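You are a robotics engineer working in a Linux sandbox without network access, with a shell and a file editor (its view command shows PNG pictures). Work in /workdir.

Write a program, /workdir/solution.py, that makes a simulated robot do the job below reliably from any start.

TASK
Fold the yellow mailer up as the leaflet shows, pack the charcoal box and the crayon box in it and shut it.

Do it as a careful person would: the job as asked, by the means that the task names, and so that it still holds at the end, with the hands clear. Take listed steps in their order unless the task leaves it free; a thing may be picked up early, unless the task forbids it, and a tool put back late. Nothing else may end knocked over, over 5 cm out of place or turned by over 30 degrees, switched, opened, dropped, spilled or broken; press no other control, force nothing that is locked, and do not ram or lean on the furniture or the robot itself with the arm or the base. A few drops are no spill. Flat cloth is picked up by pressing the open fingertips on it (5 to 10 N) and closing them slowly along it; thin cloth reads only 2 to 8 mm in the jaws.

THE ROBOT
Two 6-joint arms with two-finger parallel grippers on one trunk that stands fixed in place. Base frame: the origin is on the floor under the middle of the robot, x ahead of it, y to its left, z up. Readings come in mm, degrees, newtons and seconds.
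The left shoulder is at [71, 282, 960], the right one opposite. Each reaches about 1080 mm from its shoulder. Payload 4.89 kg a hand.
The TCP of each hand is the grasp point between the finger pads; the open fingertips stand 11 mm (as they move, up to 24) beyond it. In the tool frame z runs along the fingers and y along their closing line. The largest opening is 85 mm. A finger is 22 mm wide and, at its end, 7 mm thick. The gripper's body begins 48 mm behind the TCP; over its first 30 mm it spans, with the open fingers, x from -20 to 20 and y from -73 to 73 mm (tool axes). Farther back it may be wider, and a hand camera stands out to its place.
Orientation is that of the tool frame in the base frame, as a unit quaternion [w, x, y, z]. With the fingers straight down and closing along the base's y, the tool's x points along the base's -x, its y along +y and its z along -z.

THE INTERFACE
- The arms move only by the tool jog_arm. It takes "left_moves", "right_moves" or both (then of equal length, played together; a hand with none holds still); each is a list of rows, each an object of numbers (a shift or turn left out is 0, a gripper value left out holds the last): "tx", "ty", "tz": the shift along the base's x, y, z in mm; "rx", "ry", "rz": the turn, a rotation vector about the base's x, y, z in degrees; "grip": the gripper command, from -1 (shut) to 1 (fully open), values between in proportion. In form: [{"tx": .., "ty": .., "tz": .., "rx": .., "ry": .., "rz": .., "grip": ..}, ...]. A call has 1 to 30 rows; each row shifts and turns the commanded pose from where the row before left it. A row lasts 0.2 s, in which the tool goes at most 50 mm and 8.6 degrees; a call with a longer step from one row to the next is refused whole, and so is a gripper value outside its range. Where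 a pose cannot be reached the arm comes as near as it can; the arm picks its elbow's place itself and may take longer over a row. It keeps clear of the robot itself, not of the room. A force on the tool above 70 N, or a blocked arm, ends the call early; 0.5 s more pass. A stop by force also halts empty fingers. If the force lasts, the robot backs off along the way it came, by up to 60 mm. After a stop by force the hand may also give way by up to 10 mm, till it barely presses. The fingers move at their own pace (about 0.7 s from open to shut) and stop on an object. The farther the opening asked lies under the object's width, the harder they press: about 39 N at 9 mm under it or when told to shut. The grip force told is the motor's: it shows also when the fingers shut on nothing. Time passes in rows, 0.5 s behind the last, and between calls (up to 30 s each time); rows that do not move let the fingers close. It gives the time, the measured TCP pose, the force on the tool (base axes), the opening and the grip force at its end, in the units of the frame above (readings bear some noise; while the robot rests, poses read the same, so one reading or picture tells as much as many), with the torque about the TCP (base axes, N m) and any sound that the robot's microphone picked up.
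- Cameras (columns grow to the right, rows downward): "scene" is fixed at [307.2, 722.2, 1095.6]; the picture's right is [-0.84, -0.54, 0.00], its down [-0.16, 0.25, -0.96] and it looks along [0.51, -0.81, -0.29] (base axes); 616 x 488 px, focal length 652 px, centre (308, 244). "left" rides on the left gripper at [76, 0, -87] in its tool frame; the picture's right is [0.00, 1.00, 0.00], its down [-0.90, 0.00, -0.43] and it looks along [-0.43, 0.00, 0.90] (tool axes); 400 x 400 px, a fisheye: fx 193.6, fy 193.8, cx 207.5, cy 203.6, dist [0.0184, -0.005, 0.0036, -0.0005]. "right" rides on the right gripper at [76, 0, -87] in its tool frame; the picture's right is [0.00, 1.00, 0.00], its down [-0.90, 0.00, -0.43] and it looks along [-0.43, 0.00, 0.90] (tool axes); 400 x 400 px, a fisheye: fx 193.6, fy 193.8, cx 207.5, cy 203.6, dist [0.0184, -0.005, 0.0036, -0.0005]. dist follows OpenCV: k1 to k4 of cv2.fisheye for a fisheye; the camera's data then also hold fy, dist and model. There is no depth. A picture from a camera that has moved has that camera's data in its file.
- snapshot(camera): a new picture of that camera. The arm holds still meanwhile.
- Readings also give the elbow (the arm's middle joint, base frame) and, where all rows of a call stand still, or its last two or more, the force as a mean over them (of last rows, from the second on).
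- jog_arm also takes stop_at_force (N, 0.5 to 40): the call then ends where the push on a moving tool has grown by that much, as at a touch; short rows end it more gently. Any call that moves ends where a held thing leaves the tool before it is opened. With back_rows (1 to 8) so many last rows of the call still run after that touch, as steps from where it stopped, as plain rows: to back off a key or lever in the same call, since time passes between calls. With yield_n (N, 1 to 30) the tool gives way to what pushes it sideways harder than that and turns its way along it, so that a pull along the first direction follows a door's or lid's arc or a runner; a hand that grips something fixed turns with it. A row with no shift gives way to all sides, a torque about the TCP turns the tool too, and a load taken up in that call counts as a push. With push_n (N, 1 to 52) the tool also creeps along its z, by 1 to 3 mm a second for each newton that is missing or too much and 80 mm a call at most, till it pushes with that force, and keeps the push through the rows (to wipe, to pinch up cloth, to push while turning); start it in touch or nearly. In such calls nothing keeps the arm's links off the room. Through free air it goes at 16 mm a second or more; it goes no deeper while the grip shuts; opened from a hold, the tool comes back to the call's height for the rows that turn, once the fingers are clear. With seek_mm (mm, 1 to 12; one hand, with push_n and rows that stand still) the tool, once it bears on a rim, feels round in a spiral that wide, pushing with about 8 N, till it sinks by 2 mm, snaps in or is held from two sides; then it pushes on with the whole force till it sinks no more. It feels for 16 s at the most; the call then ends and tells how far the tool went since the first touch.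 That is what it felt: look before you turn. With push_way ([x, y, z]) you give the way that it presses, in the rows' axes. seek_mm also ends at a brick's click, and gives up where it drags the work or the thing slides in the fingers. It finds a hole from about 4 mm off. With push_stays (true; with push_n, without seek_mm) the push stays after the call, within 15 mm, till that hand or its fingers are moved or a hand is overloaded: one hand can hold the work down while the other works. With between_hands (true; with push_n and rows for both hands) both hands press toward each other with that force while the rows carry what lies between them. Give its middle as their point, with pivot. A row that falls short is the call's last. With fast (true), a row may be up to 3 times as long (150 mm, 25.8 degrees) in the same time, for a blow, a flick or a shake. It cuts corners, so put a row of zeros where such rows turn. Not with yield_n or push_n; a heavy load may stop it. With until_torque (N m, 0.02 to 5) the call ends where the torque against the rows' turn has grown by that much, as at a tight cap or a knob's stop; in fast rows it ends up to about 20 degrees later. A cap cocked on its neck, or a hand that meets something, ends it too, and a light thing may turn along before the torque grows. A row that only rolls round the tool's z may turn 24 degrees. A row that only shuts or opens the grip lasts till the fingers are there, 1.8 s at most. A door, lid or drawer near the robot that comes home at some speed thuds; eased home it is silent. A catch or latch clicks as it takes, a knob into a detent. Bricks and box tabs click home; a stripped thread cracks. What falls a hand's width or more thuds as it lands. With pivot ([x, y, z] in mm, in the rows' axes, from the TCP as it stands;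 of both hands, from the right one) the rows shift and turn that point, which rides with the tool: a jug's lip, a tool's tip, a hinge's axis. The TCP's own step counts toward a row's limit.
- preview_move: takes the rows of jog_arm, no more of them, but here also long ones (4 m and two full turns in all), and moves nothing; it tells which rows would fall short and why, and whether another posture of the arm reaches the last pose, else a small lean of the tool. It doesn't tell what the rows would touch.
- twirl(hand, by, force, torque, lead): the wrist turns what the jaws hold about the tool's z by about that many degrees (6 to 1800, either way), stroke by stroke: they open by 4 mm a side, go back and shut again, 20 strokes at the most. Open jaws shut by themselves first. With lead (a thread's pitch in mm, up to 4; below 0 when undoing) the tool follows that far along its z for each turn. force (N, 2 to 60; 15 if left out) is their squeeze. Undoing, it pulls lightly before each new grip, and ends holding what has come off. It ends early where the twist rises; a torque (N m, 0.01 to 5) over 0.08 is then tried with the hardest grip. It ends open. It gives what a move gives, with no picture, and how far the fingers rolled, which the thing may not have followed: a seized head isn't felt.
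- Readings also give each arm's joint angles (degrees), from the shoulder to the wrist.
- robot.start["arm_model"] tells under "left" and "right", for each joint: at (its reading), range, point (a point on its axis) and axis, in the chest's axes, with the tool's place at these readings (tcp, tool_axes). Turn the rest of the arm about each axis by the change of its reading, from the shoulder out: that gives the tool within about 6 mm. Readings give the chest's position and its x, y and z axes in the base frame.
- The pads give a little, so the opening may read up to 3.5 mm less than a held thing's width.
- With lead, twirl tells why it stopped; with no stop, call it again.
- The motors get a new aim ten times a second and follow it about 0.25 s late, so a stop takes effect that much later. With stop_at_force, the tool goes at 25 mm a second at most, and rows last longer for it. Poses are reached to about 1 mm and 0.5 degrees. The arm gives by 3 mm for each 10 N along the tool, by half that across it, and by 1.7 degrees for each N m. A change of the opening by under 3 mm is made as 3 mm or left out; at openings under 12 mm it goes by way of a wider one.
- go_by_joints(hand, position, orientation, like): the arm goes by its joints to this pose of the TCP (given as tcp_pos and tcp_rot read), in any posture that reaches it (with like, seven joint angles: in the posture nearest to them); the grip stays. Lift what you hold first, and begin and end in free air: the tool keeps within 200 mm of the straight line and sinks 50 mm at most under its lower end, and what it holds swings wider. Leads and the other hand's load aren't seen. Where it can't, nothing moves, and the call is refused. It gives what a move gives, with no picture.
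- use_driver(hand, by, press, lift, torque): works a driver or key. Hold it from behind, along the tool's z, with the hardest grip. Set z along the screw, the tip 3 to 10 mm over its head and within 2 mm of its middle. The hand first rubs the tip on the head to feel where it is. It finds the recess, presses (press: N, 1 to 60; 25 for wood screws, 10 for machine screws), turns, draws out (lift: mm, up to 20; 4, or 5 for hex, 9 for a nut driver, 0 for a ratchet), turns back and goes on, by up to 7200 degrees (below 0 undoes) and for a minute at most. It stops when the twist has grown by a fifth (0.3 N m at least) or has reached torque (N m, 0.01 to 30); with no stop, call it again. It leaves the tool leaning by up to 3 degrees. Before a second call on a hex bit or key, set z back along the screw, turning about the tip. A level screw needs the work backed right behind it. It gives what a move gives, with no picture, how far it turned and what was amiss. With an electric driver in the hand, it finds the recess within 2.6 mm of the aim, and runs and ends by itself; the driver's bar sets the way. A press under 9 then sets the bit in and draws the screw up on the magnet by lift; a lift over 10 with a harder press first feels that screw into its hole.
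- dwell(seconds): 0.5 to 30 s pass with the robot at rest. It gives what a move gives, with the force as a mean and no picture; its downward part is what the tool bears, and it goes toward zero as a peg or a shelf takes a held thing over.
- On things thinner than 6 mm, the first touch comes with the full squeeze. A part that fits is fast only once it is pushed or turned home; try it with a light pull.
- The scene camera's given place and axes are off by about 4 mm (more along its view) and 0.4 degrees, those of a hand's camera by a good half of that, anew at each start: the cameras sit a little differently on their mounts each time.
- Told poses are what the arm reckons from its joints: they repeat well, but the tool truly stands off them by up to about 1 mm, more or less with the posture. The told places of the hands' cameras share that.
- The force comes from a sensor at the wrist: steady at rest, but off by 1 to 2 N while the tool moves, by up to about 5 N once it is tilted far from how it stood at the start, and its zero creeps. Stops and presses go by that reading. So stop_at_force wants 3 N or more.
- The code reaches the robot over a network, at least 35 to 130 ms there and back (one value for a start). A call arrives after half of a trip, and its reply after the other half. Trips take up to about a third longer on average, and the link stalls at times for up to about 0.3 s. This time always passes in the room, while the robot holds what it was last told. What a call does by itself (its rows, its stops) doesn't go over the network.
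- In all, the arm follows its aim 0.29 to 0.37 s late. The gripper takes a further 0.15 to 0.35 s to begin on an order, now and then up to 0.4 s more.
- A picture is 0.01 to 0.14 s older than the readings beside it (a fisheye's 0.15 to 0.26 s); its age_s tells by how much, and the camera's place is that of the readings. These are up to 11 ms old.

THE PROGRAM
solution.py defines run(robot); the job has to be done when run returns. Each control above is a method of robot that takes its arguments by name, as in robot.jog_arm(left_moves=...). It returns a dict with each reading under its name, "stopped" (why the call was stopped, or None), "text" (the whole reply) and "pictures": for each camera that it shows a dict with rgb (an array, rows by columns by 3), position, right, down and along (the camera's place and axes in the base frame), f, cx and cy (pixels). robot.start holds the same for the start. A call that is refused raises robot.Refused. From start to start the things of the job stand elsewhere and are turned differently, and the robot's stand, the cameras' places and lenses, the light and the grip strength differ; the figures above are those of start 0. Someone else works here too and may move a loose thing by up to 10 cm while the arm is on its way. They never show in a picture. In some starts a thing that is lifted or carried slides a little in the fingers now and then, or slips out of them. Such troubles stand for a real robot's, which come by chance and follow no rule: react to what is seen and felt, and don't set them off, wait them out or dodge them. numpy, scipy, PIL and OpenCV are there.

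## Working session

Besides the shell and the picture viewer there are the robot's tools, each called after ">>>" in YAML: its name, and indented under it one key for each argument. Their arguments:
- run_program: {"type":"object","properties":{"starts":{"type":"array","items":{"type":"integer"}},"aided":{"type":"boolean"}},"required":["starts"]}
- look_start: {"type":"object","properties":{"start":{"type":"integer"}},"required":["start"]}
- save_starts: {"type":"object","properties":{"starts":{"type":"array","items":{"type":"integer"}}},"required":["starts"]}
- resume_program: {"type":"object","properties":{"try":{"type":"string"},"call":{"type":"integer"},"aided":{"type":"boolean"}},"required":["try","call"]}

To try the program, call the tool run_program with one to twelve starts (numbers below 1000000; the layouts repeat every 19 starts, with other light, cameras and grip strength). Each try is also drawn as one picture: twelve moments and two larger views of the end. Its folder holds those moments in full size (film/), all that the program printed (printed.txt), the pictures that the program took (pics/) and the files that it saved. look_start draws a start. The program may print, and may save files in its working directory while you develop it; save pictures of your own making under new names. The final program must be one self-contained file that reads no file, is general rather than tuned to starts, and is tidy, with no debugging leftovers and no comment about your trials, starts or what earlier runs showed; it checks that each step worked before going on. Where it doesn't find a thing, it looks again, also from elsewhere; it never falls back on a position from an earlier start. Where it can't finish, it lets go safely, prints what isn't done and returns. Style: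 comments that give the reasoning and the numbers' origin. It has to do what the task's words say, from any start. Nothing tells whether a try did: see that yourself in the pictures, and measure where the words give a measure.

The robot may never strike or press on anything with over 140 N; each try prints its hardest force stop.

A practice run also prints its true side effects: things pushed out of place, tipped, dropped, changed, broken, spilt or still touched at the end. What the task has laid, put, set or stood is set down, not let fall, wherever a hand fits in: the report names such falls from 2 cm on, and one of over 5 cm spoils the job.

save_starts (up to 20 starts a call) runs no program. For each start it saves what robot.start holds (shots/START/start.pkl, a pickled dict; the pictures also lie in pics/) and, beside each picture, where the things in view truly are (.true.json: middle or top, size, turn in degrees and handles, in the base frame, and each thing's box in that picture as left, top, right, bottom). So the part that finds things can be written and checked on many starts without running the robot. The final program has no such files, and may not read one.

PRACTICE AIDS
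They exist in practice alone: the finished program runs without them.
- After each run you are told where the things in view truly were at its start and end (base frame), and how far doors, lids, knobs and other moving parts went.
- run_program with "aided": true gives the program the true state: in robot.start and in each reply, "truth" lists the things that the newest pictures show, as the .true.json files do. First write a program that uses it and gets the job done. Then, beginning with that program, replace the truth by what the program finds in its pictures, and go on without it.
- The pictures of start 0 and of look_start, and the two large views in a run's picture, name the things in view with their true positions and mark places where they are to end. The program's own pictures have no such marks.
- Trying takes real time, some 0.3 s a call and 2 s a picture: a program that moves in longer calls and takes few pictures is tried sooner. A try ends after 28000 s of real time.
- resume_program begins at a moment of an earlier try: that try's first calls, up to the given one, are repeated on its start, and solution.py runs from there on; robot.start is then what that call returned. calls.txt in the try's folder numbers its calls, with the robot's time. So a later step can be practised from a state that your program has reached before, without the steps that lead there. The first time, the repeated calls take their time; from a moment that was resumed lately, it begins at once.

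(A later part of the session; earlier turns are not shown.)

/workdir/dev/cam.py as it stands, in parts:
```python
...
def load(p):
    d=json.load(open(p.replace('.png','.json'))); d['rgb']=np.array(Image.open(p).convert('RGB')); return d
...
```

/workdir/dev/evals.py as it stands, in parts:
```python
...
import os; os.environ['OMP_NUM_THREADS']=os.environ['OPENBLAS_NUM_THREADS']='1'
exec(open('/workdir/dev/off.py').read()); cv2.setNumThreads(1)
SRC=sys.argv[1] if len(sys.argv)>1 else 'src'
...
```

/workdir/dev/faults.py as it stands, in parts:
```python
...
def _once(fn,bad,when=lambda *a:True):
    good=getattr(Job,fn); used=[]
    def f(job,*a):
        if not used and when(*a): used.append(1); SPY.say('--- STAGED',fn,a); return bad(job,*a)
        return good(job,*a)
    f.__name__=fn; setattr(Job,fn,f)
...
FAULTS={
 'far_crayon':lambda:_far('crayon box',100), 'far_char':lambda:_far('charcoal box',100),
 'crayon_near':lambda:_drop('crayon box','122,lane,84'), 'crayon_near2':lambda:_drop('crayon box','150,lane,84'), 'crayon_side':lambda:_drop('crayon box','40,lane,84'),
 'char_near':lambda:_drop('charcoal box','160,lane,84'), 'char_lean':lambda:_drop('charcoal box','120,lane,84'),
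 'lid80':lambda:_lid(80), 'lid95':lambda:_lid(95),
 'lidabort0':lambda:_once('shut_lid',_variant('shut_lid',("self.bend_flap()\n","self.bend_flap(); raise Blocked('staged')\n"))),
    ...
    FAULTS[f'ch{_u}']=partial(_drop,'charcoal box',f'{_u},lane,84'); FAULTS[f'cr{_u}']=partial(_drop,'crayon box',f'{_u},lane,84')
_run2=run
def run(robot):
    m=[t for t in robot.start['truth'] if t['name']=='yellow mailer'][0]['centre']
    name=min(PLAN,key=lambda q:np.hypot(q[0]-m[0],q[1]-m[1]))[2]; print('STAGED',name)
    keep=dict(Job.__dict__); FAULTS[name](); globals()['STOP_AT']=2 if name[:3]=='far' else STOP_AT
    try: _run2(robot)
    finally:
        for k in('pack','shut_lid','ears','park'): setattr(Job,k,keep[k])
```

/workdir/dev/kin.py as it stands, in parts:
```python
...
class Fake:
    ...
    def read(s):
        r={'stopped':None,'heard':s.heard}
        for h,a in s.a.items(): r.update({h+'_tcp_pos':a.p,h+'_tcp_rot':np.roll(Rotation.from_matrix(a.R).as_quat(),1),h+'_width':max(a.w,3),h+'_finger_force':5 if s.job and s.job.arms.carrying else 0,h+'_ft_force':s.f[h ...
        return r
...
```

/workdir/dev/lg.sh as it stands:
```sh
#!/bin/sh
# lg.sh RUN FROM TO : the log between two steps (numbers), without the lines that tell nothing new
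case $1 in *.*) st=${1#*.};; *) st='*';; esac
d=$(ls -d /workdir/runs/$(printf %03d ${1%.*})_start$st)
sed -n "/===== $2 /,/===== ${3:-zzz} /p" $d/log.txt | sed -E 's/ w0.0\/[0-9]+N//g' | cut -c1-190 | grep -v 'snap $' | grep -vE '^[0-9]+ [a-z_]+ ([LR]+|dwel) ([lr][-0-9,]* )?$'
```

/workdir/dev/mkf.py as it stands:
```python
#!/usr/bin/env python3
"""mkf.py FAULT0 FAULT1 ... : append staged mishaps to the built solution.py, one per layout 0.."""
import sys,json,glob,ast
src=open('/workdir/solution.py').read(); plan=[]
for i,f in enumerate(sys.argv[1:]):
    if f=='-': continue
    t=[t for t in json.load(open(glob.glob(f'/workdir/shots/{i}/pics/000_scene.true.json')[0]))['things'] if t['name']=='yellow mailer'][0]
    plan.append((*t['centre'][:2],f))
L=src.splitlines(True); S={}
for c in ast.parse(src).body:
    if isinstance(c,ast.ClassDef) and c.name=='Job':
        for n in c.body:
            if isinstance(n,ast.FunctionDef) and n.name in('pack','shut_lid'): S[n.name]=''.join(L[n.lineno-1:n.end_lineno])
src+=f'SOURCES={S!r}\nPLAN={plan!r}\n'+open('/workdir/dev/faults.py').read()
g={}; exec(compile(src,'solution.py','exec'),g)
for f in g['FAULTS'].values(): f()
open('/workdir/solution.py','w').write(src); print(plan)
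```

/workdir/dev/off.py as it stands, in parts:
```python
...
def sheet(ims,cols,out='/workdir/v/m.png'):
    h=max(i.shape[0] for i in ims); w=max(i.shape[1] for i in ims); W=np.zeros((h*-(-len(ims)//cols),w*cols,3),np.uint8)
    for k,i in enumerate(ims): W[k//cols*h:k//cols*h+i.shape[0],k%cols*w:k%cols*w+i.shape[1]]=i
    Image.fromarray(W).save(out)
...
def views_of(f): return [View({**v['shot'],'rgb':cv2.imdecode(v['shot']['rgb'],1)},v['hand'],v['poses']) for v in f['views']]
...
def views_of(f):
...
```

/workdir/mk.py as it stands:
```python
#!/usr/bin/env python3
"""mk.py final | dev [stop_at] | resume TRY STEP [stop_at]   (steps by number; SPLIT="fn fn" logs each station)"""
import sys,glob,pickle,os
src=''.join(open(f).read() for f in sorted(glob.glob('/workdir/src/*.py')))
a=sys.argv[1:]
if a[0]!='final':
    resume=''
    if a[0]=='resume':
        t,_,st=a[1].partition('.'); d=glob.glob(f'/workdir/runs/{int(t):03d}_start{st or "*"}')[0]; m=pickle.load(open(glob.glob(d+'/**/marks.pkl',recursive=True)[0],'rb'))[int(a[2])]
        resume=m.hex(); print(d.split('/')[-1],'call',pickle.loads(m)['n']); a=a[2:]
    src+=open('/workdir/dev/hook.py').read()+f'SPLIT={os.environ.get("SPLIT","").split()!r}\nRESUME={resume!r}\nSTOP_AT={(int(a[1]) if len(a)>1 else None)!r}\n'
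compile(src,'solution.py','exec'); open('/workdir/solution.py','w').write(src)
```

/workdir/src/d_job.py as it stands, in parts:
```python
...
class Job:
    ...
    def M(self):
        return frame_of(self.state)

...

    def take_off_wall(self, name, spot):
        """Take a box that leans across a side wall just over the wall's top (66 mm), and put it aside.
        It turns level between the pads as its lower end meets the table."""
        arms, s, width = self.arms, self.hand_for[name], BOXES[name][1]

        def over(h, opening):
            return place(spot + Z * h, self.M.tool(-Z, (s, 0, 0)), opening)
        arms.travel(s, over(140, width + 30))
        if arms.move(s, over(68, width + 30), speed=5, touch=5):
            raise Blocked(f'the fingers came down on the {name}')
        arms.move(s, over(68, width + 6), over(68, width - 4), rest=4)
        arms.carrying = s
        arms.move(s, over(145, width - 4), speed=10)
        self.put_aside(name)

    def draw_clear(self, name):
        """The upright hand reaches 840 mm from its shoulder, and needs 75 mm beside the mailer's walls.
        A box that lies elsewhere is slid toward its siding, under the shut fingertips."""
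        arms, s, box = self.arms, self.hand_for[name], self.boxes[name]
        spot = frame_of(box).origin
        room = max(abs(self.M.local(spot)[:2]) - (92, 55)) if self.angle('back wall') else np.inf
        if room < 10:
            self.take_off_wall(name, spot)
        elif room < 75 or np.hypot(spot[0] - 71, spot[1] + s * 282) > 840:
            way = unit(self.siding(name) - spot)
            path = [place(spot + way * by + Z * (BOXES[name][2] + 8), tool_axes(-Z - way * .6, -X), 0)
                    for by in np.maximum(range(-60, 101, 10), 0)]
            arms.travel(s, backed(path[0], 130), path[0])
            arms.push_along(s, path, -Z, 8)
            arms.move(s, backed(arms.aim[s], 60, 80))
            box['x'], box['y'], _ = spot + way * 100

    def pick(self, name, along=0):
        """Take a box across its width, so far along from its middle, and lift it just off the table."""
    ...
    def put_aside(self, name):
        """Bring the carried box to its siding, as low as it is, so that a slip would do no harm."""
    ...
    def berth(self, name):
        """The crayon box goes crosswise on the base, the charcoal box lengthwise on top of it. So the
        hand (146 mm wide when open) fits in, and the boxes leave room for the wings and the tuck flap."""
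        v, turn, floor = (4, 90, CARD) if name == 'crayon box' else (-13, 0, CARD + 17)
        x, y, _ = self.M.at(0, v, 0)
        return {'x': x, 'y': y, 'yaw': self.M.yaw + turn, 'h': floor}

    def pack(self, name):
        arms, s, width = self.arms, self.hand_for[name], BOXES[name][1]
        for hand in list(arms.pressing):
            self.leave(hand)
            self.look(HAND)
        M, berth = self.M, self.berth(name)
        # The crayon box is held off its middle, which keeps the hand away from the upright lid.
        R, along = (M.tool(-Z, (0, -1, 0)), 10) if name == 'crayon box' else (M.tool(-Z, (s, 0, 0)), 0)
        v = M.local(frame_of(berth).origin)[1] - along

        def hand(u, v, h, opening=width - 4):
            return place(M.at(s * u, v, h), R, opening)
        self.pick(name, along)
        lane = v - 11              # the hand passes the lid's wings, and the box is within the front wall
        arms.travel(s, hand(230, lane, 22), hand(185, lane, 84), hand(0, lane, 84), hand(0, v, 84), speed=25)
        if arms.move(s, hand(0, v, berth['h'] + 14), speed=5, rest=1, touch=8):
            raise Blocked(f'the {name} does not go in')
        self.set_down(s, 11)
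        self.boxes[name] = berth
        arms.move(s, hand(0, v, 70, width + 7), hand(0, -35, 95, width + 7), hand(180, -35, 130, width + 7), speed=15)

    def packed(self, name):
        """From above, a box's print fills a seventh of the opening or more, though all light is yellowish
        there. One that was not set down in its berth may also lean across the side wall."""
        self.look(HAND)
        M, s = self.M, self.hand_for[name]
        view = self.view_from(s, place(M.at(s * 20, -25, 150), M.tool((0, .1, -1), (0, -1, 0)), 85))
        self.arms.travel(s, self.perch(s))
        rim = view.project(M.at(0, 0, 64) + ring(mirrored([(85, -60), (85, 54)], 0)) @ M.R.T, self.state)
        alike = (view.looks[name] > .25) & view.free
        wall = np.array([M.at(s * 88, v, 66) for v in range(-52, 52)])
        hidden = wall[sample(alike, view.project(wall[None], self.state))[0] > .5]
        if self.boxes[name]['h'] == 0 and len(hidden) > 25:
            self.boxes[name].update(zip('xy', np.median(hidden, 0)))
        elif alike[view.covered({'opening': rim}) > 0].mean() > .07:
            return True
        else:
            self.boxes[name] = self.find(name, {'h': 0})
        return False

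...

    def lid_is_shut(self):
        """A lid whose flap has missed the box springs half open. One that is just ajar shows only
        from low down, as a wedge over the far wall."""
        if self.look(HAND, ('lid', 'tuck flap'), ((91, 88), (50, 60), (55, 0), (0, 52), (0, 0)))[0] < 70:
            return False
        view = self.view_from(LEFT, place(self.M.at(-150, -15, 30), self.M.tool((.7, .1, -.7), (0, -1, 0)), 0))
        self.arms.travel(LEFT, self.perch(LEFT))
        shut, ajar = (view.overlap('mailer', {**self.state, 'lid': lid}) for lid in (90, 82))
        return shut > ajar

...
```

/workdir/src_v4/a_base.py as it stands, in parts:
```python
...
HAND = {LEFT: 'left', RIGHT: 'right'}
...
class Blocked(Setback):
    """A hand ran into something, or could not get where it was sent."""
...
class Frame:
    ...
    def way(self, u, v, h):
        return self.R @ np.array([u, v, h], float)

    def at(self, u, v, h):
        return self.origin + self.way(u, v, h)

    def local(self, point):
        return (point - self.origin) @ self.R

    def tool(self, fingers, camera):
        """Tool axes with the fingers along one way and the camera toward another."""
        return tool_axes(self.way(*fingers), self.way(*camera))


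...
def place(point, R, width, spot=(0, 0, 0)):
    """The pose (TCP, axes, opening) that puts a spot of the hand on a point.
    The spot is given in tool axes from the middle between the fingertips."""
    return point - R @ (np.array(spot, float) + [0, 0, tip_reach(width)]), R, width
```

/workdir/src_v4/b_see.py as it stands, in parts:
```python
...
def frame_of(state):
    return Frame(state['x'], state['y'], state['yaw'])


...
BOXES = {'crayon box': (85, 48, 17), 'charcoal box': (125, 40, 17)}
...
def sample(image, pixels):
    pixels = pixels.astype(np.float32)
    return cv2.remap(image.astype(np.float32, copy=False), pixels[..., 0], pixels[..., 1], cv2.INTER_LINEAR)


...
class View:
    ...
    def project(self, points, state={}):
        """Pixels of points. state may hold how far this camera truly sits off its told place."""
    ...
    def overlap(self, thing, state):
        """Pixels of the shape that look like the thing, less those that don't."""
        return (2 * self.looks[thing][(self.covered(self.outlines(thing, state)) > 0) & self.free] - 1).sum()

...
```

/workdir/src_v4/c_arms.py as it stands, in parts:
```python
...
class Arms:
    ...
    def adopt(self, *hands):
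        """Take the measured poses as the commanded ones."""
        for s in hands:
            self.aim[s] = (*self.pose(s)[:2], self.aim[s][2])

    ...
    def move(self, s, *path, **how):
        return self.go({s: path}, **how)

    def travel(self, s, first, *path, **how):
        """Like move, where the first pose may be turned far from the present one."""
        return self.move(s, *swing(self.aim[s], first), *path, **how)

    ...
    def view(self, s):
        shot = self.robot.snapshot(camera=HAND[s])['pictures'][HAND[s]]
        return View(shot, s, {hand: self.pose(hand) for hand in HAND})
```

```bash
cd /workdir && grep -h "LID" runs/065_start*/log.txt | head -30; echo; dev/lg.sh 65.0 15 | grep -E "FIT|LID|AGAIN|lid=" | tail -22; echo; dev/lg.sh 65.3 12 | head -32; echo; dev/lg.sh 65.1 12 13 | head -60
```

```text
   LID [-102, 148, 151, 73, 0, 0]
   LID [-215, 17, 103, 63, 0, 0]
   LID [-378, -187, -14, 47, 0, 0]
   LID [-569, -383, -203, -56, 0, 0]
   LID [-572, -374, -200, -53, 0, 0]
   LID [-571, -327, -159, -27, 0, 0]
   LID [-524, -353, -180, -42, 0, 0]
   LID [-502, -321, -158, -24, 0, 0]
   LID [-528, -334, -172, -33, 0, 0]
   LID [-690, -434, -252, -101, 0, 4]
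   LID [171, 169, 104, 36, 0, 19]
   LID [213, 182, 115, 50, 0, -2]
   LID [231, 194, 127, 65, 0, -2]
   LID [167, 167, 107, 41, 0, 0]

354 bend_flap L r0,-2,21 cr=662,0,751,1 lid=3 tuck=55
355 bend_flap L r1,-3,21 lid=2 tuck=52
356 shut_lid L r1,-2,21 Rtab=83,1.0 lid=3 tuck=68
357 shut_lid L l0,0,3 r0,-2,21 Rw=99 lid=46 tuck=52
359 shut_lid L r0,-2,22 lid=47 tuck=61
362 shut_lid L w39.2/2N l1,-3,3 r0,-2,21 lid=48 tuck=95
365 shut_lid L w33.8/2N l0,-2,3 r0,-2,21 ch=635,18,769,-89,t2 cr=663,0,751,1 lid=65
366 shut_lid L r0,-2,21 F=89 Lw=95 ch=636,18,769,-89,t4 lid=66 tuck=104
367 shut_lid L w33.8/14N l-2,7,35 r0,-3,22 ch=636,19,770,-89,t18 lid=78 tuck=99
   FIT mailer 0.88 658.3,0.6,270.8 err 0.3,0.6,-0.2 lid=78(+0) tuck=92(-7) Lfe=83(-6) Rfe=83(-7)
   LID [-102, 148, 151, 73, 0, 0]
--- AGAIN shut the lid
387 hold R w65.9/7N r0,-3,22 lid=77
389 shut_lid L w33.8/13N l-4,6,32 r0,-3,21 Lw=93 ch=635,19,771,-90,t19 cr=662,-1,751,1 lid=79 tuck=99
390 shut_lid L r0,-3,22 Lw=92 ch=635,18,771,-91,t18 lid=78 STOP stopped in row 5 (left hand): the held thing left the tool; the commanded pose is now the 
   FIT mailer 0.88 658.4,0.7,270.8 err 0.4,0.7,-0.2 lid=93(+14) tuck=85(-14) Lfe=82(-7) Lt=81(-5) Lw=98(+5) Rfe=82(-8)
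   LID [-215, 17, 103, 63, 0, 0]
--- AGAIN shut the lid
411 shut_lid L w33.8/11N l-4,6,26 r0,-3,21 Ltab=83,0.6 Lw=88 ch=635,21,777,-91,t25 lid=81 tuck=97
412 shut_lid L r0,-4,22 Lt=84 Ltab=82,0.8 Lw=89 ch=634,14,769,-91 cr=662,-1,751,2 lid=82 tuck=96 STOP stopped in row 4 (left hand): the held thing left the tool; the commanded pose is now th
   FIT mailer 0.87 658.3,0.6,270.9 err 0.3,0.6,-0.1 lid=99(+17) tuck=88(-8) Lfe=83(-7) Lw=98(+9) Rfe=82(-7)
   LID [-378, -187, -14, 47, 0, 0]

===== 12 pack the charcoal box 314
--- STAGED pack ('charcoal box',)
   SEARCH charco 1.93 688 380
   FIT charco 1.00 686.6,381.3,0.3 err 1.6,0.3,0.3
320 pick L w39.2/12N ch=685,382,749,-180
321 pick L w39.2/12N ch=685,382,766,-180
322 pack L w39.2/12N ch=626,90,828,93
323 pack L ch=627,105,798,93,t59
324 pack L w39.2/12N ch=626,105,798,92,t58
--- SETBACK staged
325 withdraw L ch=626,105,797,93,t58
   FIT mailer 0.78 654.6,1.9,272.7 err 0.6,1.9,-0.3 Lfe=84(-6)
--- AGAIN pack the charcoal box
342 take_off_wall L  STOP stopped in row 6 (left hand): the force on the tool changed by as much as was asked; the c
--- SETBACK the fingers came down on the charcoal box
   FIT mailer 0.76 654.7,1.9,272.8 err 0.7,1.9,-0.2 Lfe=84(-6) Lbe=84(-5)
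--- AGAIN pack the charcoal box
359 take_off_wall L ch=626,105,797,93,t57 cr=658,2,752,3 STOP stopped in row 6 (left hand): the force on the tool changed by as much as was asked; the c
--- SETBACK the fingers came down on the charcoal box
360 withdraw L cr=658,2,751,3
   FIT mailer 0.75 654.7,1.7,272.7 err 0.7,1.7,-0.3 Lfe=84(-6) Lbe=83(-7)
--- AGAIN pack the charcoal box
376 take_off_wall L ch=625,115,791,93,t46 cr=658,1,751,3 STOP stopped in row 6 (left hand): the force on the tool changed by as much as was asked; the c
--- SETBACK the fingers came down on the charcoal box
   FIT mailer 0.78 654.6,1.2,272.7 err 0.6,1.2,-0.3 Lfe=84(-6) Lbe=83(-7)

===== 12 pack the charcoal box 270
--- STAGED pack ('charcoal box',)
   SEARCH charco 2.12 692 388
   FIT charco 1.00 692.0,387.9,179.5 err 2.0,0.9,-0.5
276 pick L w39.6/8N ch=690,388,750,-1
277 pick L w39.6/8N ch=690,388,767,-1
278 pack L w39.6/8N ch=626,57,829,-89
279 pack L @=650,5,-88 ch=624,53,796,-88,t27
--- SETBACK staged
   FIT mailer 0.77 651.4,6.0,271.2 err 1.4,1.0,-0.8 Lfe=84(-6) Rfe=84(-5)
--- AGAIN pack the charcoal box
299 take_off_wall L w39.6/8N @=650,4,-88 ch=631,52,799,-88,t27
300 take_off_wall L w39.6/8N ch=631,53,876,-88,t27
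301 put_aside L w39.6/8N @=662,10,-96 ch=733,380,758,0,t9 cr=666,11,751,-6
302 set_down L w39.6/8N ch=733,380,750,0,t1
303 set_down L ch=733,380,748,0
304 put_aside L Lw=-1
   SEARCH charco 1.48 732 384
   FIT charco 1.00 735.5,381.0,179.7 err 2.5,1.0,-0.3
   SEARCH charco 2.26 732 384
   FIT charco 0.80 732.2,384.0,180.3 err -0.8,4.0,0.3
   SEARCH charco 2.15 736 380
   FIT charco 1.00 734.6,381.5,179.6 err 1.6,1.5,-0.4
318 pick L w39.6/8N ch=733,381,749,0
319 pick L w39.6/8N ch=733,381,766,0
320 pack L w39.6/9N ch=638,6,828,-89
321 pack L w39.6/8N F=90 ch=638,6,800,-89 STOP stopped in row 8 (left hand): the force on the tool changed by as much as was asked; the c
--- SETBACK the charcoal box does not go in
322 let_go L w39.6/8N ch=638,6,825,-89
323 put_aside L w39.6/8N ch=687,379,758,0
324 set_down L w39.6/8N ch=688,379,749,0 STOP stopped in row 6 (left hand): the force on the tool changed by as much as was asked; the c
325 set_down L ch=688,379,748,0
   FIT mailer 0.81 663.1,11.4,264.0 err 1.1,1.4,-0.0 Lfe=84(-6)
   SEARCH charco 2.15 688 384
   FIT charco 0.78 685.7,382.5,180.1 err -2.3,3.5,0.1
--- AGAIN pack the charcoal box
   SEARCH charco 2.12 692 380
   FIT charco 1.00 689.5,379.9,179.8 err 1.5,0.9,-0.2
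349 pick L w39.6/8N ch=688,380,750,0
350 pick L w39.6/8N ch=687,380,767,0
351 pack L w39.6/8N ch=650,13,826,-96
352 pack L w39.6/8N ch=650,14,776,-96
353 set_down L w39.6/8N ch=650,13,769,-96 STOP stopped in row 6 (left hand): the force on the tool changed by as much as was asked; the c
354 set_down L ch=650,14,768,-96
   FIT mailer 0.80 663.1,11.3,263.8 err 1.1,1.3,-0.2 Lfe=84(-5) Lbe=83(-7)
===== 13 fold in the left wing 366
```

```bash
cd /workdir && python3 - <<'E'
exec(open('/workdir/dev/off.py').read())
ims=[]
for st,what in ((0,'lid_is_shut'),(1,'lid_is_shut'),(0,'packed'),(3,'packed'),(1,'packed'),(8,'packed'),(9,'packed')):
    ex=[e for e in pickle.load(open(f'/workdir/runs/065_start{st}/extra.pkl','rb')) if e['what']==what]
    if what=='packed': ex=[e for e in ex if e['thing'][:2]==('cr' if st>6 else 'ch')][:2 if st==1 else 1]
    for e in ex:
        im=cv2.imdecode(e['views'][0]['shot']['rgb'],1); im=cv2.resize(im,(330,330)); cv2.putText(im,f"{st}:{e['n']}",(2,14),0,.5,(255,255,255),1); ims.append(im)
sheet(ims,5)
E
```

```text
(no output)
```

View /workdir/v/m.png

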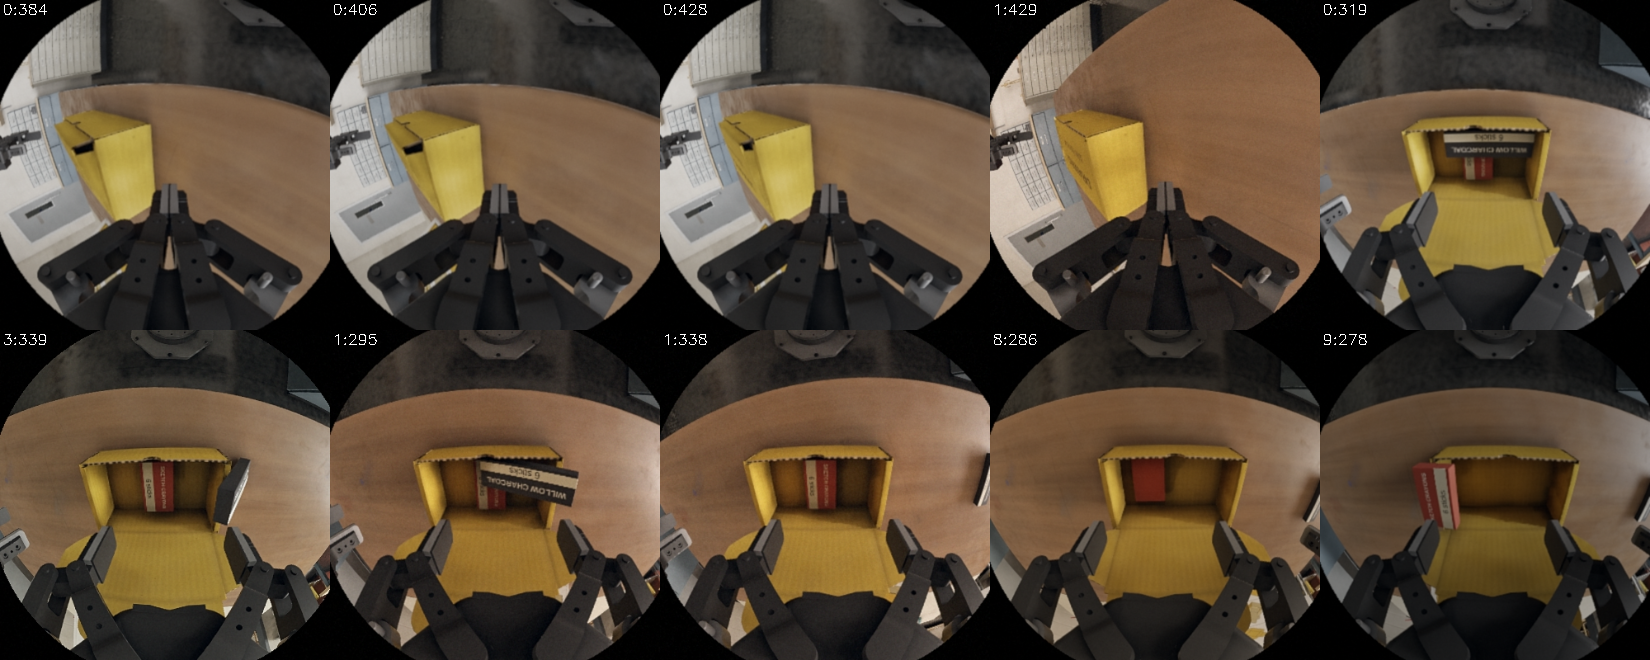

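```bash
cd /workdir && python3 - <<'E'
p='src/d_job.py'; s=open(p).read()
def rep(a,b):
    global s
    assert s.count(a)==1,a
    s=s.replace(a,b)
i=s.index("    def take_off_wall("); j=s.index("    def draw_clear(")
s=s[:i]+'''    def take_off_wall(self, name, spot):
        """Take a box that has slipped onto a side wall, just over the wall's top (66 mm), and put it aside.
        If it leans, it turns level between the pads as its lower end meets the table."""
        arms, s, width = self.arms, self.hand_for[name], BOXES[name][1]

        def hand(h, opening=width - 4, out=0):
            return place(spot + self.M.way(s * out, 0, h), self.packing_axes(name), opening)
        arms.travel(s, hand(140, width + 36))
        if arms.move(s, hand(68, width + 36), speed=5, touch=5):
            raise Blocked(f'the fingers came down on the {name}')
        arms.move(s, hand(68, width + 6), hand(68), rest=4)
        arms.carrying = s
        arms.move(s, hand(145), hand(145, out=160), hand(80, out=160), speed=20)
        self.put_aside(name)

'''+s[j:]
rep("""    def pack(self, name):
""","""    def packing_axes(self, name):
        return self.M.tool(-Z, (0, -1, 0) if name == 'crayon box' else (self.hand_for[name], 0, 0))

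    def pack(self, name):
""")
rep("""        M, berth = self.M, self.berth(name)
        # The crayon box is held off its middle, which keeps the hand away from the upright lid.
        R, along = (M.tool(-Z, (0, -1, 0)), 10) if name == 'crayon box' else (M.tool(-Z, (s, 0, 0)), 0)
""","""        M, berth = self.M, self.berth(name)
        along = 10 if name == 'crayon box' else 0      # held off its middle, to keep the hand from the upright lid
""")
rep("""            return place(M.at(s * u, v, h), R, opening)
        self.pick(name, along)""","""            return place(M.at(s * u, v, h), self.packing_axes(name), opening)
        self.pick(name, along)""")
rep("hand(0, lane, 84), hand(0, v, 84), speed=25)","hand(0, lane, 84), hand(0, v, 84))")
rep("""        wall = np.array([M.at(s * 88, v, 66) for v in range(-52, 52)])
        hidden = wall[sample(alike, view.project(wall[None], self.state))[0] > .5]
        if self.boxes[name]['h'] == 0 and len(hidden) > 25:
            self.boxes[name].update(zip('xy', np.median(hidden, 0)))
""","""        over_wall = np.array([M.at(s * 83, v, 80) for v in range(-55, 50)])
        crossing = over_wall[sample(alike, view.project(over_wall[None], self.state))[0] > .5]
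        if self.boxes[name]['h'] == 0 and len(crossing) > 25:
            self.boxes[name].update(zip('xy', np.median(crossing, 0)))
""")
rep("may also lean across the side wall.","may also lie on the side wall.")
open(p,'w').write(s)
E
./mk.py final; cat dev/off.py | head -30; python3 - <<'E'
exec(open('/workdir/dev/off.py').read())
rows=[]
for f in sorted(glob.glob('/workdir/runs/*/extra.pkl')):
    for e in pickle.load(open(f,'rb')):
        if e['what']=='lid_is_shut' and 'lid' in e['truth']:
            v=views_of(e)[0]; o=[v.overlap('mailer',{**e['after'],'lid':a}) for a in (90,82,84,85,86)]
            rows.append((e['truth']['lid']['now'],*(o[0]-x for x in o[1:])))
        if e['what']=='packed' and '065' in f:
            t=e['truth'].get(e['thing']); M=frame_of(e['after']); v=views_of(e)[0]; s=v.hand
            alike=(v.looks[e['thing']]>.25)&v.free
            w=np.array([M.at(s*83,k,80) for k in range(-55,50)]); c=w[sample(alike,v.project(w[None],e['after']))[0]>.5]
            if len(c): print(f.split('/')[-2],e['n'],len(c),M.local(np.median(c,0)).round(),M.local(np.array(t['centre'])).round(),t['tilt'])
r=np.array(rows); ok=r[:,0]>90
print(ok.sum(),'shut: min margins',r[ok,1:].min(0).round(),'median',np.median(r[ok,1:],0).round()); print(r[~ok].round())
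E
```

```text
"""offline helpers: exec the source parts, load saved views"""
import sys,json,glob,pickle,time
from PIL import Image
for f in ('a_base','b_see'): exec(open(f'/workdir/src/{f}.py').read())
np.set_printoptions(precision=1,suppress=True,linewidth=200)
def poses_of(rep):
    return {h:(np.array(rep[h+'_tcp_pos'],float),Rotation.from_quat(np.roll(rep[h+'_tcp_rot'],-1)).as_matrix(),rep[h+'_width']) for h in('left','right')}
def draw(view,thing,state,scale=2,reach=3):
    im=view.shot['rgb'].copy(); im[~view.free]//=2
    im=cv2.resize(im,None,fx=scale,fy=scale,interpolation=cv2.INTER_CUBIC)
    o=view.outlines(thing,state); pts=np.concatenate(list(o.values())); seen,n,gap=view.edges(thing,state,reach)
    for i,g in zip(seen,gap):
        cv2.circle(im,tuple(np.round((pts[i]+.5)*scale-.5).astype(int).tolist()),1,(0,255,0) if abs(g)<.7 else (0,120,255) if abs(g)<1.5 else (255,0,0),-1)
    return im
def sheet(ims,cols,out='/workdir/v/m.png'):
    h=max(i.shape[0] for i in ims); w=max(i.shape[1] for i in ims); W=np.zeros((h*-(-len(ims)//cols),w*cols,3),np.uint8)
    for k,i in enumerate(ims): W[k//cols*h:k//cols*h+i.shape[0],k%cols*w:k%cols*w+i.shape[1]]=i
    Image.fromarray(W).save(out)
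def fits(run):
    t,_,st=str(run).partition('.'); d=glob.glob(f'/workdir/runs/{int(t):03d}_start{st or "*"}')[0]; return pickle.load(open(d+'/fits.pkl','rb'))
def views_of(f): return [View({**v['shot'],'rgb':cv2.imdecode(v['shot']['rgb'],1)},v['hand'],v['poses']) for v in f['views']]
def evidence(v): return (np.stack([v.looks['crayon box'],v.wood,v.looks['mailer']],-1)*255).astype(np.uint8)
def view_png(f,width=85):
    """a View from a saved picture; the hand's pose is worked out from the camera's"""
    j=json.load(open(f[:-4]+'.json')); j['rgb']=np.array(Image.open(f).convert('RGB'))
    A=np.array([j['right'],j['down'],j['along']]).T; B=np.array([[0,1,0],unit([-.9,0,-.43]),unit([-.43,0,.9])]).T
    R=A@B.T; p=np.array(j['position'])-R@[76,0,-87]; s=LEFT if 'left' in f.split('/')[-1] else RIGHT
    return View(j,s,{s:(p,R,width)})

import os
065_start1 295 39 [-83. -26.  80.] [-48. -26.  56.] 27
065_start2 312 32 [-83. -31.  80.] [-70. -24.  60.] 56
065_start3 339 66 [-83. -12.  80.] [-104.  -24.   57.] 58
065_start3 356 65 [-83. -13.  80.] [-104.  -24.   57.] 58
065_start3 373 64 [-83. -13.  80.] [-105.  -24.   57.] 57
065_start3 390 56 [-83. -19.  80.] [-115.  -24.   51.] 46
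065_start4 323 51 [-83. -19.  80.] [-115.  -23.   50.] 45
065_start9 278 93 [83. -9. 80.] [ 88. -10.  73.] 9
065_start9 295 93 [83. -9. 80.] [87. -9. 73.] 9
065_start9 312 92 [ 83. -10.  80.] [ 88. -10.  73.] 9
065_start9 329 92 [ 83. -10.  80.] [87. -9. 73.] 9
27 shut: min margins [149.  78.  42.  18.] median [196. 122.  81.  47.]
[[  79. -131.  -99.  -83.  -61.]
 [  86.  146.   70.   34.   12.]
 [  78. -123.  -88.  -74.  -51.]
 [  78.  -95.  -81.  -68.  -50.]
 [  78. -125.  -96.  -87.  -63.]
 [  79. -114.  -98.  -79.  -61.]
 [  78. -151. -116.  -91.  -74.]
 [  78. -104.  -89.  -86.  -63.]
 [  82.   15.  -37.  -48.  -48.]
 [  71. -104.  -68.  -61.  -36.]
 [  69. -116.  -86.  -66.  -51.]
 [  68. -127.  -99.  -79.  -65.]
 [  69. -108.  -77.  -58.  -41.]]
```

```bash
cd /workdir && python3 - <<'E'
p='src/d_job.py'; s=open(p).read()
def rep(a,b):
    global s
    assert s.count(a)==1,a
    s=s.replace(a,b)
rep("self.boxes[name].update(zip('xy', np.median(crossing, 0)))","self.boxes[name].update(zip('xy', crossing[20]))           # 20 mm in from its near edge")
rep("for lid in (90, 82))","for lid in (90, 84))")
open(p,'w').write(s)
p='dev/faults.py'; s=open(p).read()
s=s.replace("m=[t for t in robot.start['truth'] if t['name']=='yellow mailer'][0]['centre']","m=([t['centre'] for t in robot.start.get('truth') or [] if t['name']=='yellow mailer']+[(0,0)])[0]")
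open(p,'w').write(s)
E
./mk.py resume 65.3 12 13 && python3 dev/mkf.py ch88
```

```text
065_start3 call 314
[(758.0, -20.0, 'ch88')]
```

>>> resume_program:
  try: "065_start3"
  call: 314
  aided: true

```text
start 3: the program ran to its end; ended at 851 s after 60 calls; force stops 0; side effects: none; picture: runs/066_start3/film.png
truly, at the start (base frame, mm): yellow mailer middle [711.0, 14.0, 741.0], turned -26.0 degrees; charcoal box middle [639.0, 381.0, 748.0], turned -98.0 degrees; yellow mailer inside top [712.0, 17.0, 743.0], turned -26.0 degrees; crayon box middle [620.0, -418.0, 748.0], turned 72.0 degrees; yellow mailer left lid wing middle [691.0, 209.0, 741.0], turned to 0.0 degrees (shut 90.0, open 0.0); yellow mailer tuck flap middle [817.0, 236.0, 741.0], turned to -0.0 degrees (shut 90.0, open 0.0); yellow mailer lid middle [783.0, 165.0, 741.0], turned to -0.0 degrees (shut 90.0, open 0.0); yellow mailer left back ear middle [646.0, 137.0, 741.0], turned to 0.0 degrees (shut 90.0, open 0.0); yellow mailer right front ear middle [775.0, -109.0, 741.0], turned to -0.0 degrees (shut 90.0, open 0.0); yellow mailer front wall middle [674.0, -62.0, 741.0], turned to 0.0 degrees (shut 90.0, open 0.0); yellow mailer back wall middle [747.0, 90.0, 741.0], turned to -0.0 degrees (shut 90.0, open 0.0); yellow mailer left front ear middle [574.0, -13.0, 741.0], turned to -0.0 degrees (shut 90.0, open 0.0); yellow mailer right lid wing middle [875.0, 121.0, 741.0], turned to 0.0 degrees (shut 90.0, open 0.0); yellow mailer right outer wall middle [820.0, -39.0, 741.0], turned to -0.0 degrees (shut 90.0, open 0.0); yellow mailer left wall top middle [571.0, 81.0, 741.0], turned to -0.0 degrees (shut 90.0, open 0.0); yellow mailer left outer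 wall middle [601.0, 66.0, 741.0], turned to -0.0 degrees (shut 90.0, open 0.0)
truly, at the end (base frame, mm): yellow mailer middle [654.0, 0.0, 741.0], turned -87.0 degrees; charcoal box middle [641.0, 2.0, 768.0], turned 93.0 degrees; yellow mailer inside top [658.0, 1.0, 743.0], turned -87.0 degrees; crayon box middle [658.0, 2.0, 751.0], turned 3.0 degrees; yellow mailer right lid wing middle [714.0, -99.0, 855.0], turned to 3.8 degrees (shut 90.0, open 0.0); yellow mailer left lid wing middle [705.0, 105.0, 855.0], turned to 0.1 degrees (shut 90.0, open 0.0); yellow mailer right wall top middle [659.0, -87.0, 803.0], turned to 80.2 degrees (shut 90.0, open 0.0); yellow mailer left wall top middle [649.0, 88.0, 803.0], turned to 80.1 degrees (shut 90.0, open 0.0); yellow mailer right outer wall middle [659.0, -91.0, 772.0], turned to 89.6 degrees (shut 90.0, open 0.0); yellow mailer left outer wall middle [649.0, 91.0, 772.0], turned to 89.6 degrees (shut 90.0, open 0.0); yellow mailer right inner wall middle [658.0, -83.0, 774.0], turned to 99.0 degrees (shut 90.0, open 0.0); yellow mailer left inner wall middle [650.0, 84.0, 774.0], turned to 99.2 degrees (shut 90.0, open 0.0); yellow mailer lid middle [710.0, 3.0, 855.0], turned to -0.6 degrees (shut 90.0, open 0.0); yellow mailer tuck flap middle [712.0, 3.0, 934.0], turned to 0.1 degrees (shut 90.0, open 0.0); yellow mailer front wall middle [600.0, -2.0, 772.0], turned to 89.4 degrees (shut 90.0, open 0.0); yellow mailer back wall middle [708.0, 3.0, 772.0], turned to 89.2 degrees (shut 90.0, open 0.0)
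truly, parts that move: yellow mailer left lid wing turns from 90 (shut) to 0 (open) degrees: 0 at the start, 0 to 0.1 on the way, 0.1 at the end; yellow mailer tuck flap turns from 90 (shut) to 0 (open) degrees: -0 at the start, -0 to 0.1 on the way, 0.1 at the end; yellow mailer lid turns from 90 (shut) to 0 (open) degrees: -0 at the start, -4.6 to 3.8 on the way, -0.6 at the end; yellow mailer left back ear turns from 90 (shut) to 0 (open) degrees: 0 at the start, -0.8 to 154.4 on the way, 89.5 at the end; yellow mailer right front ear turns from 90 (shut) to 0 (open) degrees: -0 at the start, -7.5 to 150.1 on the way, 89.5 at the end; yellow mailer front wall turns from 90 (shut) to 0 (open) degrees: 0 at the start, 0 to 138.5 on the way, 89.4 at the end; yellow mailer back wall turns from 90 (shut) to 0 (open) degrees: -0 at the start, -0 to 140.7 on the way, 89.2 at the end; yellow mailer left front ear turns from 90 (shut) to 0 (open) degrees: -0 at the start, -7.5 to 154.2 on the way, 89.5 at the end
STAGED ch88
While trying to pack the charcoal box: staged
calls 374 real 103s step 13 again {12: 2}
```

```bash
cd /workdir && dev/lg.sh 66.3 12 | grep -E "take_off|put_aside|set_down|pack L" ; ./mk.py resume 65.9 11 13 && python3 dev/mkf.py cr87
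```

```text
322 pack L w39.2/12N ch=626,90,829,93
323 pack L ch=626,105,798,93,t59
324 pack L w39.2/12N ch=626,105,798,92,t58
343 take_off_wall L w39.2/10N ch=625,105,799,92,t57
344 take_off_wall L w39.2/11N ch=617,265,811,93,t57
345 put_aside L w39.2/11N ch=665,380,761,180,t11
346 set_down L w39.2/11N ch=666,381,751,180,t2
347 set_down L ch=666,381,748,-180
359 pack L w39.2/10N ch=642,2,829,93
360 pack L w39.2/11N ch=642,2,780,93
361 set_down L w39.2/10N ch=642,2,769,93 STOP stopped in row 6 (left hand): the force on the tool changed by as much as was asked; the c
362 set_down L ch=641,2,768,93
065_start9 call 241
[(758.0, -20.0, 'cr87')]
```

>>> resume_program:
  try: "065_start9"
  call: 241
  aided: true

```text
start 9: the program ran to its end; ended at 752 s after 95 calls; force stops 0; side effects: none; picture: runs/067_start9/film.png
truly, at the start (base frame, mm): yellow mailer middle [691.0, 82.0, 741.0], turned -127.0 degrees; charcoal box middle [671.0, 371.0, 748.0], turned -43.0 degrees; yellow mailer inside top [694.0, 79.0, 743.0], turned -127.0 degrees; crayon box middle [781.0, -293.0, 748.0], turned 105.0 degrees; yellow mailer right inner wall middle [578.0, -69.0, 741.0], turned to 0.0 degrees (shut 90.0, open 0.0); yellow mailer right wall top middle [598.0, -43.0, 741.0], turned to 0.0 degrees (shut 90.0, open 0.0); yellow mailer left front ear middle [691.0, 221.0, 741.0], turned to -0.0 degrees (shut 90.0, open 0.0); yellow mailer front wall middle [624.0, 132.0, 741.0], turned to 0.0 degrees (shut 90.0, open 0.0); yellow mailer right outer wall middle [618.0, -16.0, 741.0], turned to -0.0 degrees (shut 90.0, open 0.0); yellow mailer right back ear middle [691.0, -57.0, 741.0], turned to 0.0 degrees (shut 90.0, open 0.0); yellow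 mailer right front ear middle [558.0, 43.0, 741.0], turned to -0.0 degrees (shut 90.0, open 0.0); yellow mailer left outer wall middle [764.0, 179.0, 741.0], turned to -0.0 degrees (shut 90.0, open 0.0); yellow mailer left wall top middle [784.0, 206.0, 741.0], turned to 0.0 degrees (shut 90.0, open 0.0); yellow mailer left inner wall middle [804.0, 233.0, 741.0], turned to 0.0 degrees (shut 90.0, open 0.0); yellow mailer right lid wing middle [764.0, -100.0, 741.0], turned to 0.0 degrees (shut 90.0, open 0.0); yellow mailer back wall middle [759.0, 31.0, 741.0], turned to -0.0 degrees (shut 90.0, open 0.0)
truly, at the end (base frame, mm): yellow mailer middle [652.0, 2.0, 741.0], turned -90.0 degrees; charcoal box middle [639.0, 6.0, 768.0], turned -91.0 degrees; yellow mailer inside top [656.0, 2.0, 743.0], turned -90.0 degrees; crayon box middle [656.0, 3.0, 751.0], turned -180.0 degrees; yellow mailer right lid wing middle [707.0, -100.0, 855.0], turned to 3.3 degrees (shut 90.0, open 0.0); yellow mailer left lid wing middle [708.0, 104.0, 855.0], turned to 0.1 degrees (shut 90.0, open 0.0); yellow mailer right wall top middle [652.0, -86.0, 803.0], turned to 81.2 degrees (shut 90.0, open 0.0); yellow mailer left wall top middle [652.0, 90.0, 803.0], turned to 80.7 degrees (shut 90.0, open 0.0); yellow mailer right outer wall middle [652.0, -89.0, 772.0], turned to 89.6 degrees (shut 90.0, open 0.0); yellow mailer left outer wall middle [652.0, 93.0, 772.0], turned to 89.6 degrees (shut 90.0, open 0.0); yellow mailer right inner wall middle [652.0, -82.0, 774.0], turned to 98.1 degrees (shut 90.0, open 0.0); yellow mailer left inner wall middle [652.0, 86.0, 774.0], turned to 98.5 degrees (shut 90.0, open 0.0); yellow mailer lid middle [708.0, 2.0, 855.0], turned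 to -0.4 degrees (shut 90.0, open 0.0); yellow mailer tuck flap middle [709.0, 2.0, 934.0], turned to 0.1 degrees (shut 90.0, open 0.0); yellow mailer front wall middle [597.0, 2.0, 772.0], turned to 89.4 degrees (shut 90.0, open 0.0); yellow mailer back wall middle [706.0, 2.0, 772.0], turned to 89.2 degrees (shut 90.0, open 0.0)
truly, parts that move: yellow mailer right inner wall turns from 90 (shut) to 0 (open) degrees: 0 at the start, 0 to 99.4 on the way, 98.1 at the end; yellow mailer right wall top turns from 90 (shut) to 0 (open) degrees: 0 at the start, -0.6 to 98.6 on the way, 81.2 at the end; yellow mailer left front ear turns from 90 (shut) to 0 (open) degrees: -0 at the start, -9.6 to 153.2 on the way, 89.5 at the end; yellow mailer front wall turns from 90 (shut) to 0 (open) degrees: 0 at the start, 0 to 139.5 on the way, 89.4 at the end; yellow mailer right outer wall turns from 90 (shut) to 0 (open) degrees: -0 at the start, -0 to 90.4 on the way, 89.6 at the end; yellow mailer right back ear turns from 90 (shut) to 0 (open) degrees: 0 at the start, -10.7 to 150.7 on the way, 89.5 at the end; yellow mailer right front ear turns from 90 (shut) to 0 (open) degrees: -0 at the start, -9.6 to 150.1 on the way, 89.5 at the end; yellow mailer left outer wall turns from 90 (shut) to 0 (open) degrees: -0 at the start, -0 to 92.3 on the way, 89.6 at the end
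STAGED cr87
While trying to pack the crayon box: staged
calls 336 real 167s step 13 again {11: 2}
```

```bash
cd /workdir && grep -H "left the tool\|fingers are empty" runs/0[4-6]*/printed.txt | sed -E 's/runs\///; s/\/printed.txt:While trying to//; s/: stopped in//; s/\(.*//' | grep -E "pack|aside" | awk '{$1=$1};1' | paste -sd';' | fold -w 220; for r in 0 7 8; do dev/lg.sh 65.$r 11 13 | grep -A3 "SETBACK staged" | head -3; dev/lg.sh 65.$r 11 13 | grep -B3 "SETBACK staged" | head -3; done
```

```text
044_start24 pack the charcoal box row 17;049_start1 put the charcoal box aside row 7;049_start4 put the charcoal box aside row 6;050_start3 pack the crayon box row 5;051_start2000 pack the crayon box row 6;052_start2017 
pack the crayon box row 6;052_start3007 put the crayon box aside row 6;061_start2015 put the crayon box aside row 6;061_start2015 pack the charcoal box row 20;061_start4063 put the crayon box aside row 8;061_start4102 pa
ck the charcoal box row 10;062_start5000 put the charcoal box aside row 13;062_start5001 pack the charcoal box row 17;062_start5004 put the charcoal box aside row 6;062_start5011 pack the crayon box row 5;065_start3 pack
 the crayon box row 9;065_start4 pack the crayon box row 4;065_start5 pack the charcoal box row 7
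--- SETBACK staged
   FIT mailer 0.81 655.5,0.2,271.7 err 0.5,0.2,-0.3 Lfe=84(-6) Rfe=83(-6)
===== 13 fold in the left wing 320
301 pick L w39.6/10N ch=688,380,766,0
302 pack L w39.6/11N ch=630,31,828,-89
303 pack L ch=631,17,768,-88
--- SETBACK staged
   FIT mailer 0.88 652.6,6.0,271.3 err 0.6,1.0,0.3 Lfe=84(-5)
===== 12 pack the charcoal box 271
251 pick R w48.0/21N cr=692,-379,750,-180
252 pick R w48.0/21N cr=692,-379,767,-180
253 pack R w48.0/20N cr=647,-55,829,-179
--- SETBACK staged
   FIT mailer 0.85 651.6,2.8,270.7 err 0.6,1.8,-0.3 Lfe=83(-6) Lbe=82(-7) Rfe=84(-6) Rbe=83(-7)
===== 12 pack the charcoal box 287
268 pick R w48.0/19N cr=691,-380,767,180
269 pack R w48.0/19N cr=644,-73,830,-180
270 pack R cr=642,-35,751,-178,t180
```

```bash
cd /workdir && sed -i 's/hand(0, lane, 84), hand(0, v, 84))$/hand(0, lane, 84), hand(0, v, 84), speed=25)/' src/d_job.py && ./mk.py final && diff src_v4/d_job.py src/d_job.py; wc -l solution.py; awk 'length>130' solution.py | wc -l; grep -n -i "truth\|open(\|debug\|imwrite\|pickle\|start [0-9]\|earlier" solution.py; md5sum solution.py; rm -rf src_v5; cp -r src src_v5; cp solution.py src_final_v5.py.bak
```

```text
150,151c150,151
<         if s == self.pinching or arms.holds(s):
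<             arms.grip(s, min(85, arms.width(s) + 30))
---
>         if 1.5 < arms.width(s) < 55:                   # card may stand between the pads, also without a squeeze
>             arms.grip(s, arms.width(s) + 30)
189a190,204
>     def take_off_wall(self, name, spot):
>         """Take a box that has slipped onto a side wall, just over the wall's top (66 mm), and put it aside.
>         If it leans, it turns level between the pads as its lower end meets the table."""
>         arms, s, width = self.arms, self.hand_for[name], BOXES[name][1]
> 
>         def hand(h, opening=width - 4, out=0):
>             return place(spot + self.M.way(s * out, 0, h), self.packing_axes(name), opening)
>         arms.travel(s, hand(140, width + 36))
>         if arms.move(s, hand(68, width + 36), speed=5, touch=5):
>             raise Blocked(f'the fingers came down on the {name}')
>         arms.move(s, hand(68, width + 6), hand(68), rest=4)
>         arms.carrying = s
>         arms.move(s, hand(145), hand(145, out=160), hand(80, out=160), speed=20)
>         self.put_aside(name)
> 
196,198c211,213
<         if room < 20:
<             raise Failed(f"the {name} has fallen across the mailer's walls")
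<         if room < 75 or np.hypot(spot[0] - 71, spot[1] + s * 282) > 840:
---
>         if room < 10:
>             self.take_off_wall(name, spot)
>         elif room < 75 or np.hypot(spot[0] - 71, spot[1] + s * 282) > 840:
605a621,623
>     def packing_axes(self, name):
>         return self.M.tool(-Z, (0, -1, 0) if name == 'crayon box' else (self.hand_for[name], 0, 0))
> 
612,613c630
<         # The crayon box is held off its middle, which keeps the hand away from the upright lid.
<         R, along = (M.tool(-Z, (0, -1, 0)), 10) if name == 'crayon box' else (M.tool(-Z, (s, 0, 0)), 0)
---
>         along = 10 if name == 'crayon box' else 0      # held off its middle, to keep the hand from the upright lid
617c634
<             return place(M.at(s * u, v, h), R, opening)
---
>             return place(M.at(s * u, v, h), self.packing_axes(name), opening)
629c646
<         there. One that was not set down in its berth may also lie across the walls' tops."""
---
>         there. One that was not set down in its berth may also lie on the side wall."""
636,637c653,657
<         within, across = alike[view.covered({'opening': rim}) > 0].mean(), sample(alike, rim[None]).mean()
<         if within > .07 and (self.boxes[name]['h'] > 0 or across < .04):
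---
>         over_wall = np.array([M.at(s * 83, v, 80) for v in range(-55, 50)])
>         crossing = over_wall[sample(alike, view.project(over_wall[None], self.state))[0] > .5]
>         if self.boxes[name]['h'] == 0 and len(crossing) > 25:
>             self.boxes[name].update(zip('xy', crossing[20]))           # 20 mm in from its near edge
>         elif alike[view.covered({'opening': rim}) > 0].mean() > .07:
639c659,660
<         self.boxes[name] = self.find(name, {'h': 0})
---
>         else:
>             self.boxes[name] = self.find(name, {'h': 0})
747c768
<         shut, ajar = (view.overlap('mailer', {**self.state, 'lid': lid}) for lid in (90, 82))
---
>         shut, ajar = (view.overlap('mailer', {**self.state, 'lid': lid}) for lid in (90, 84))
1414 solution.py
0
2f9e105b05883155938e24eb0b4f5af3  solution.py
```

```bash
cd /workdir && python3 - <<'E'
p='dev/faults.py'; s=open(p).read()
s=s.replace("_run2=run\n","""def _abort(job,s):
    a=job.arms; a.adopt(*HAND); a.aim[s]=(*a.aim[s][:2],10); a.clicks=0; raise Blocked('as it was')
FAULTS['abort']=lambda:_once('roll_side',_abort)
_run2=run
""")
open(p,'w').write(s)
E
./mk.py resume 63.5009 10 11 && python3 dev/mkf.py abort
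```

```text
063_start5009 call 211
[(758.0, -20.0, 'abort')]
```

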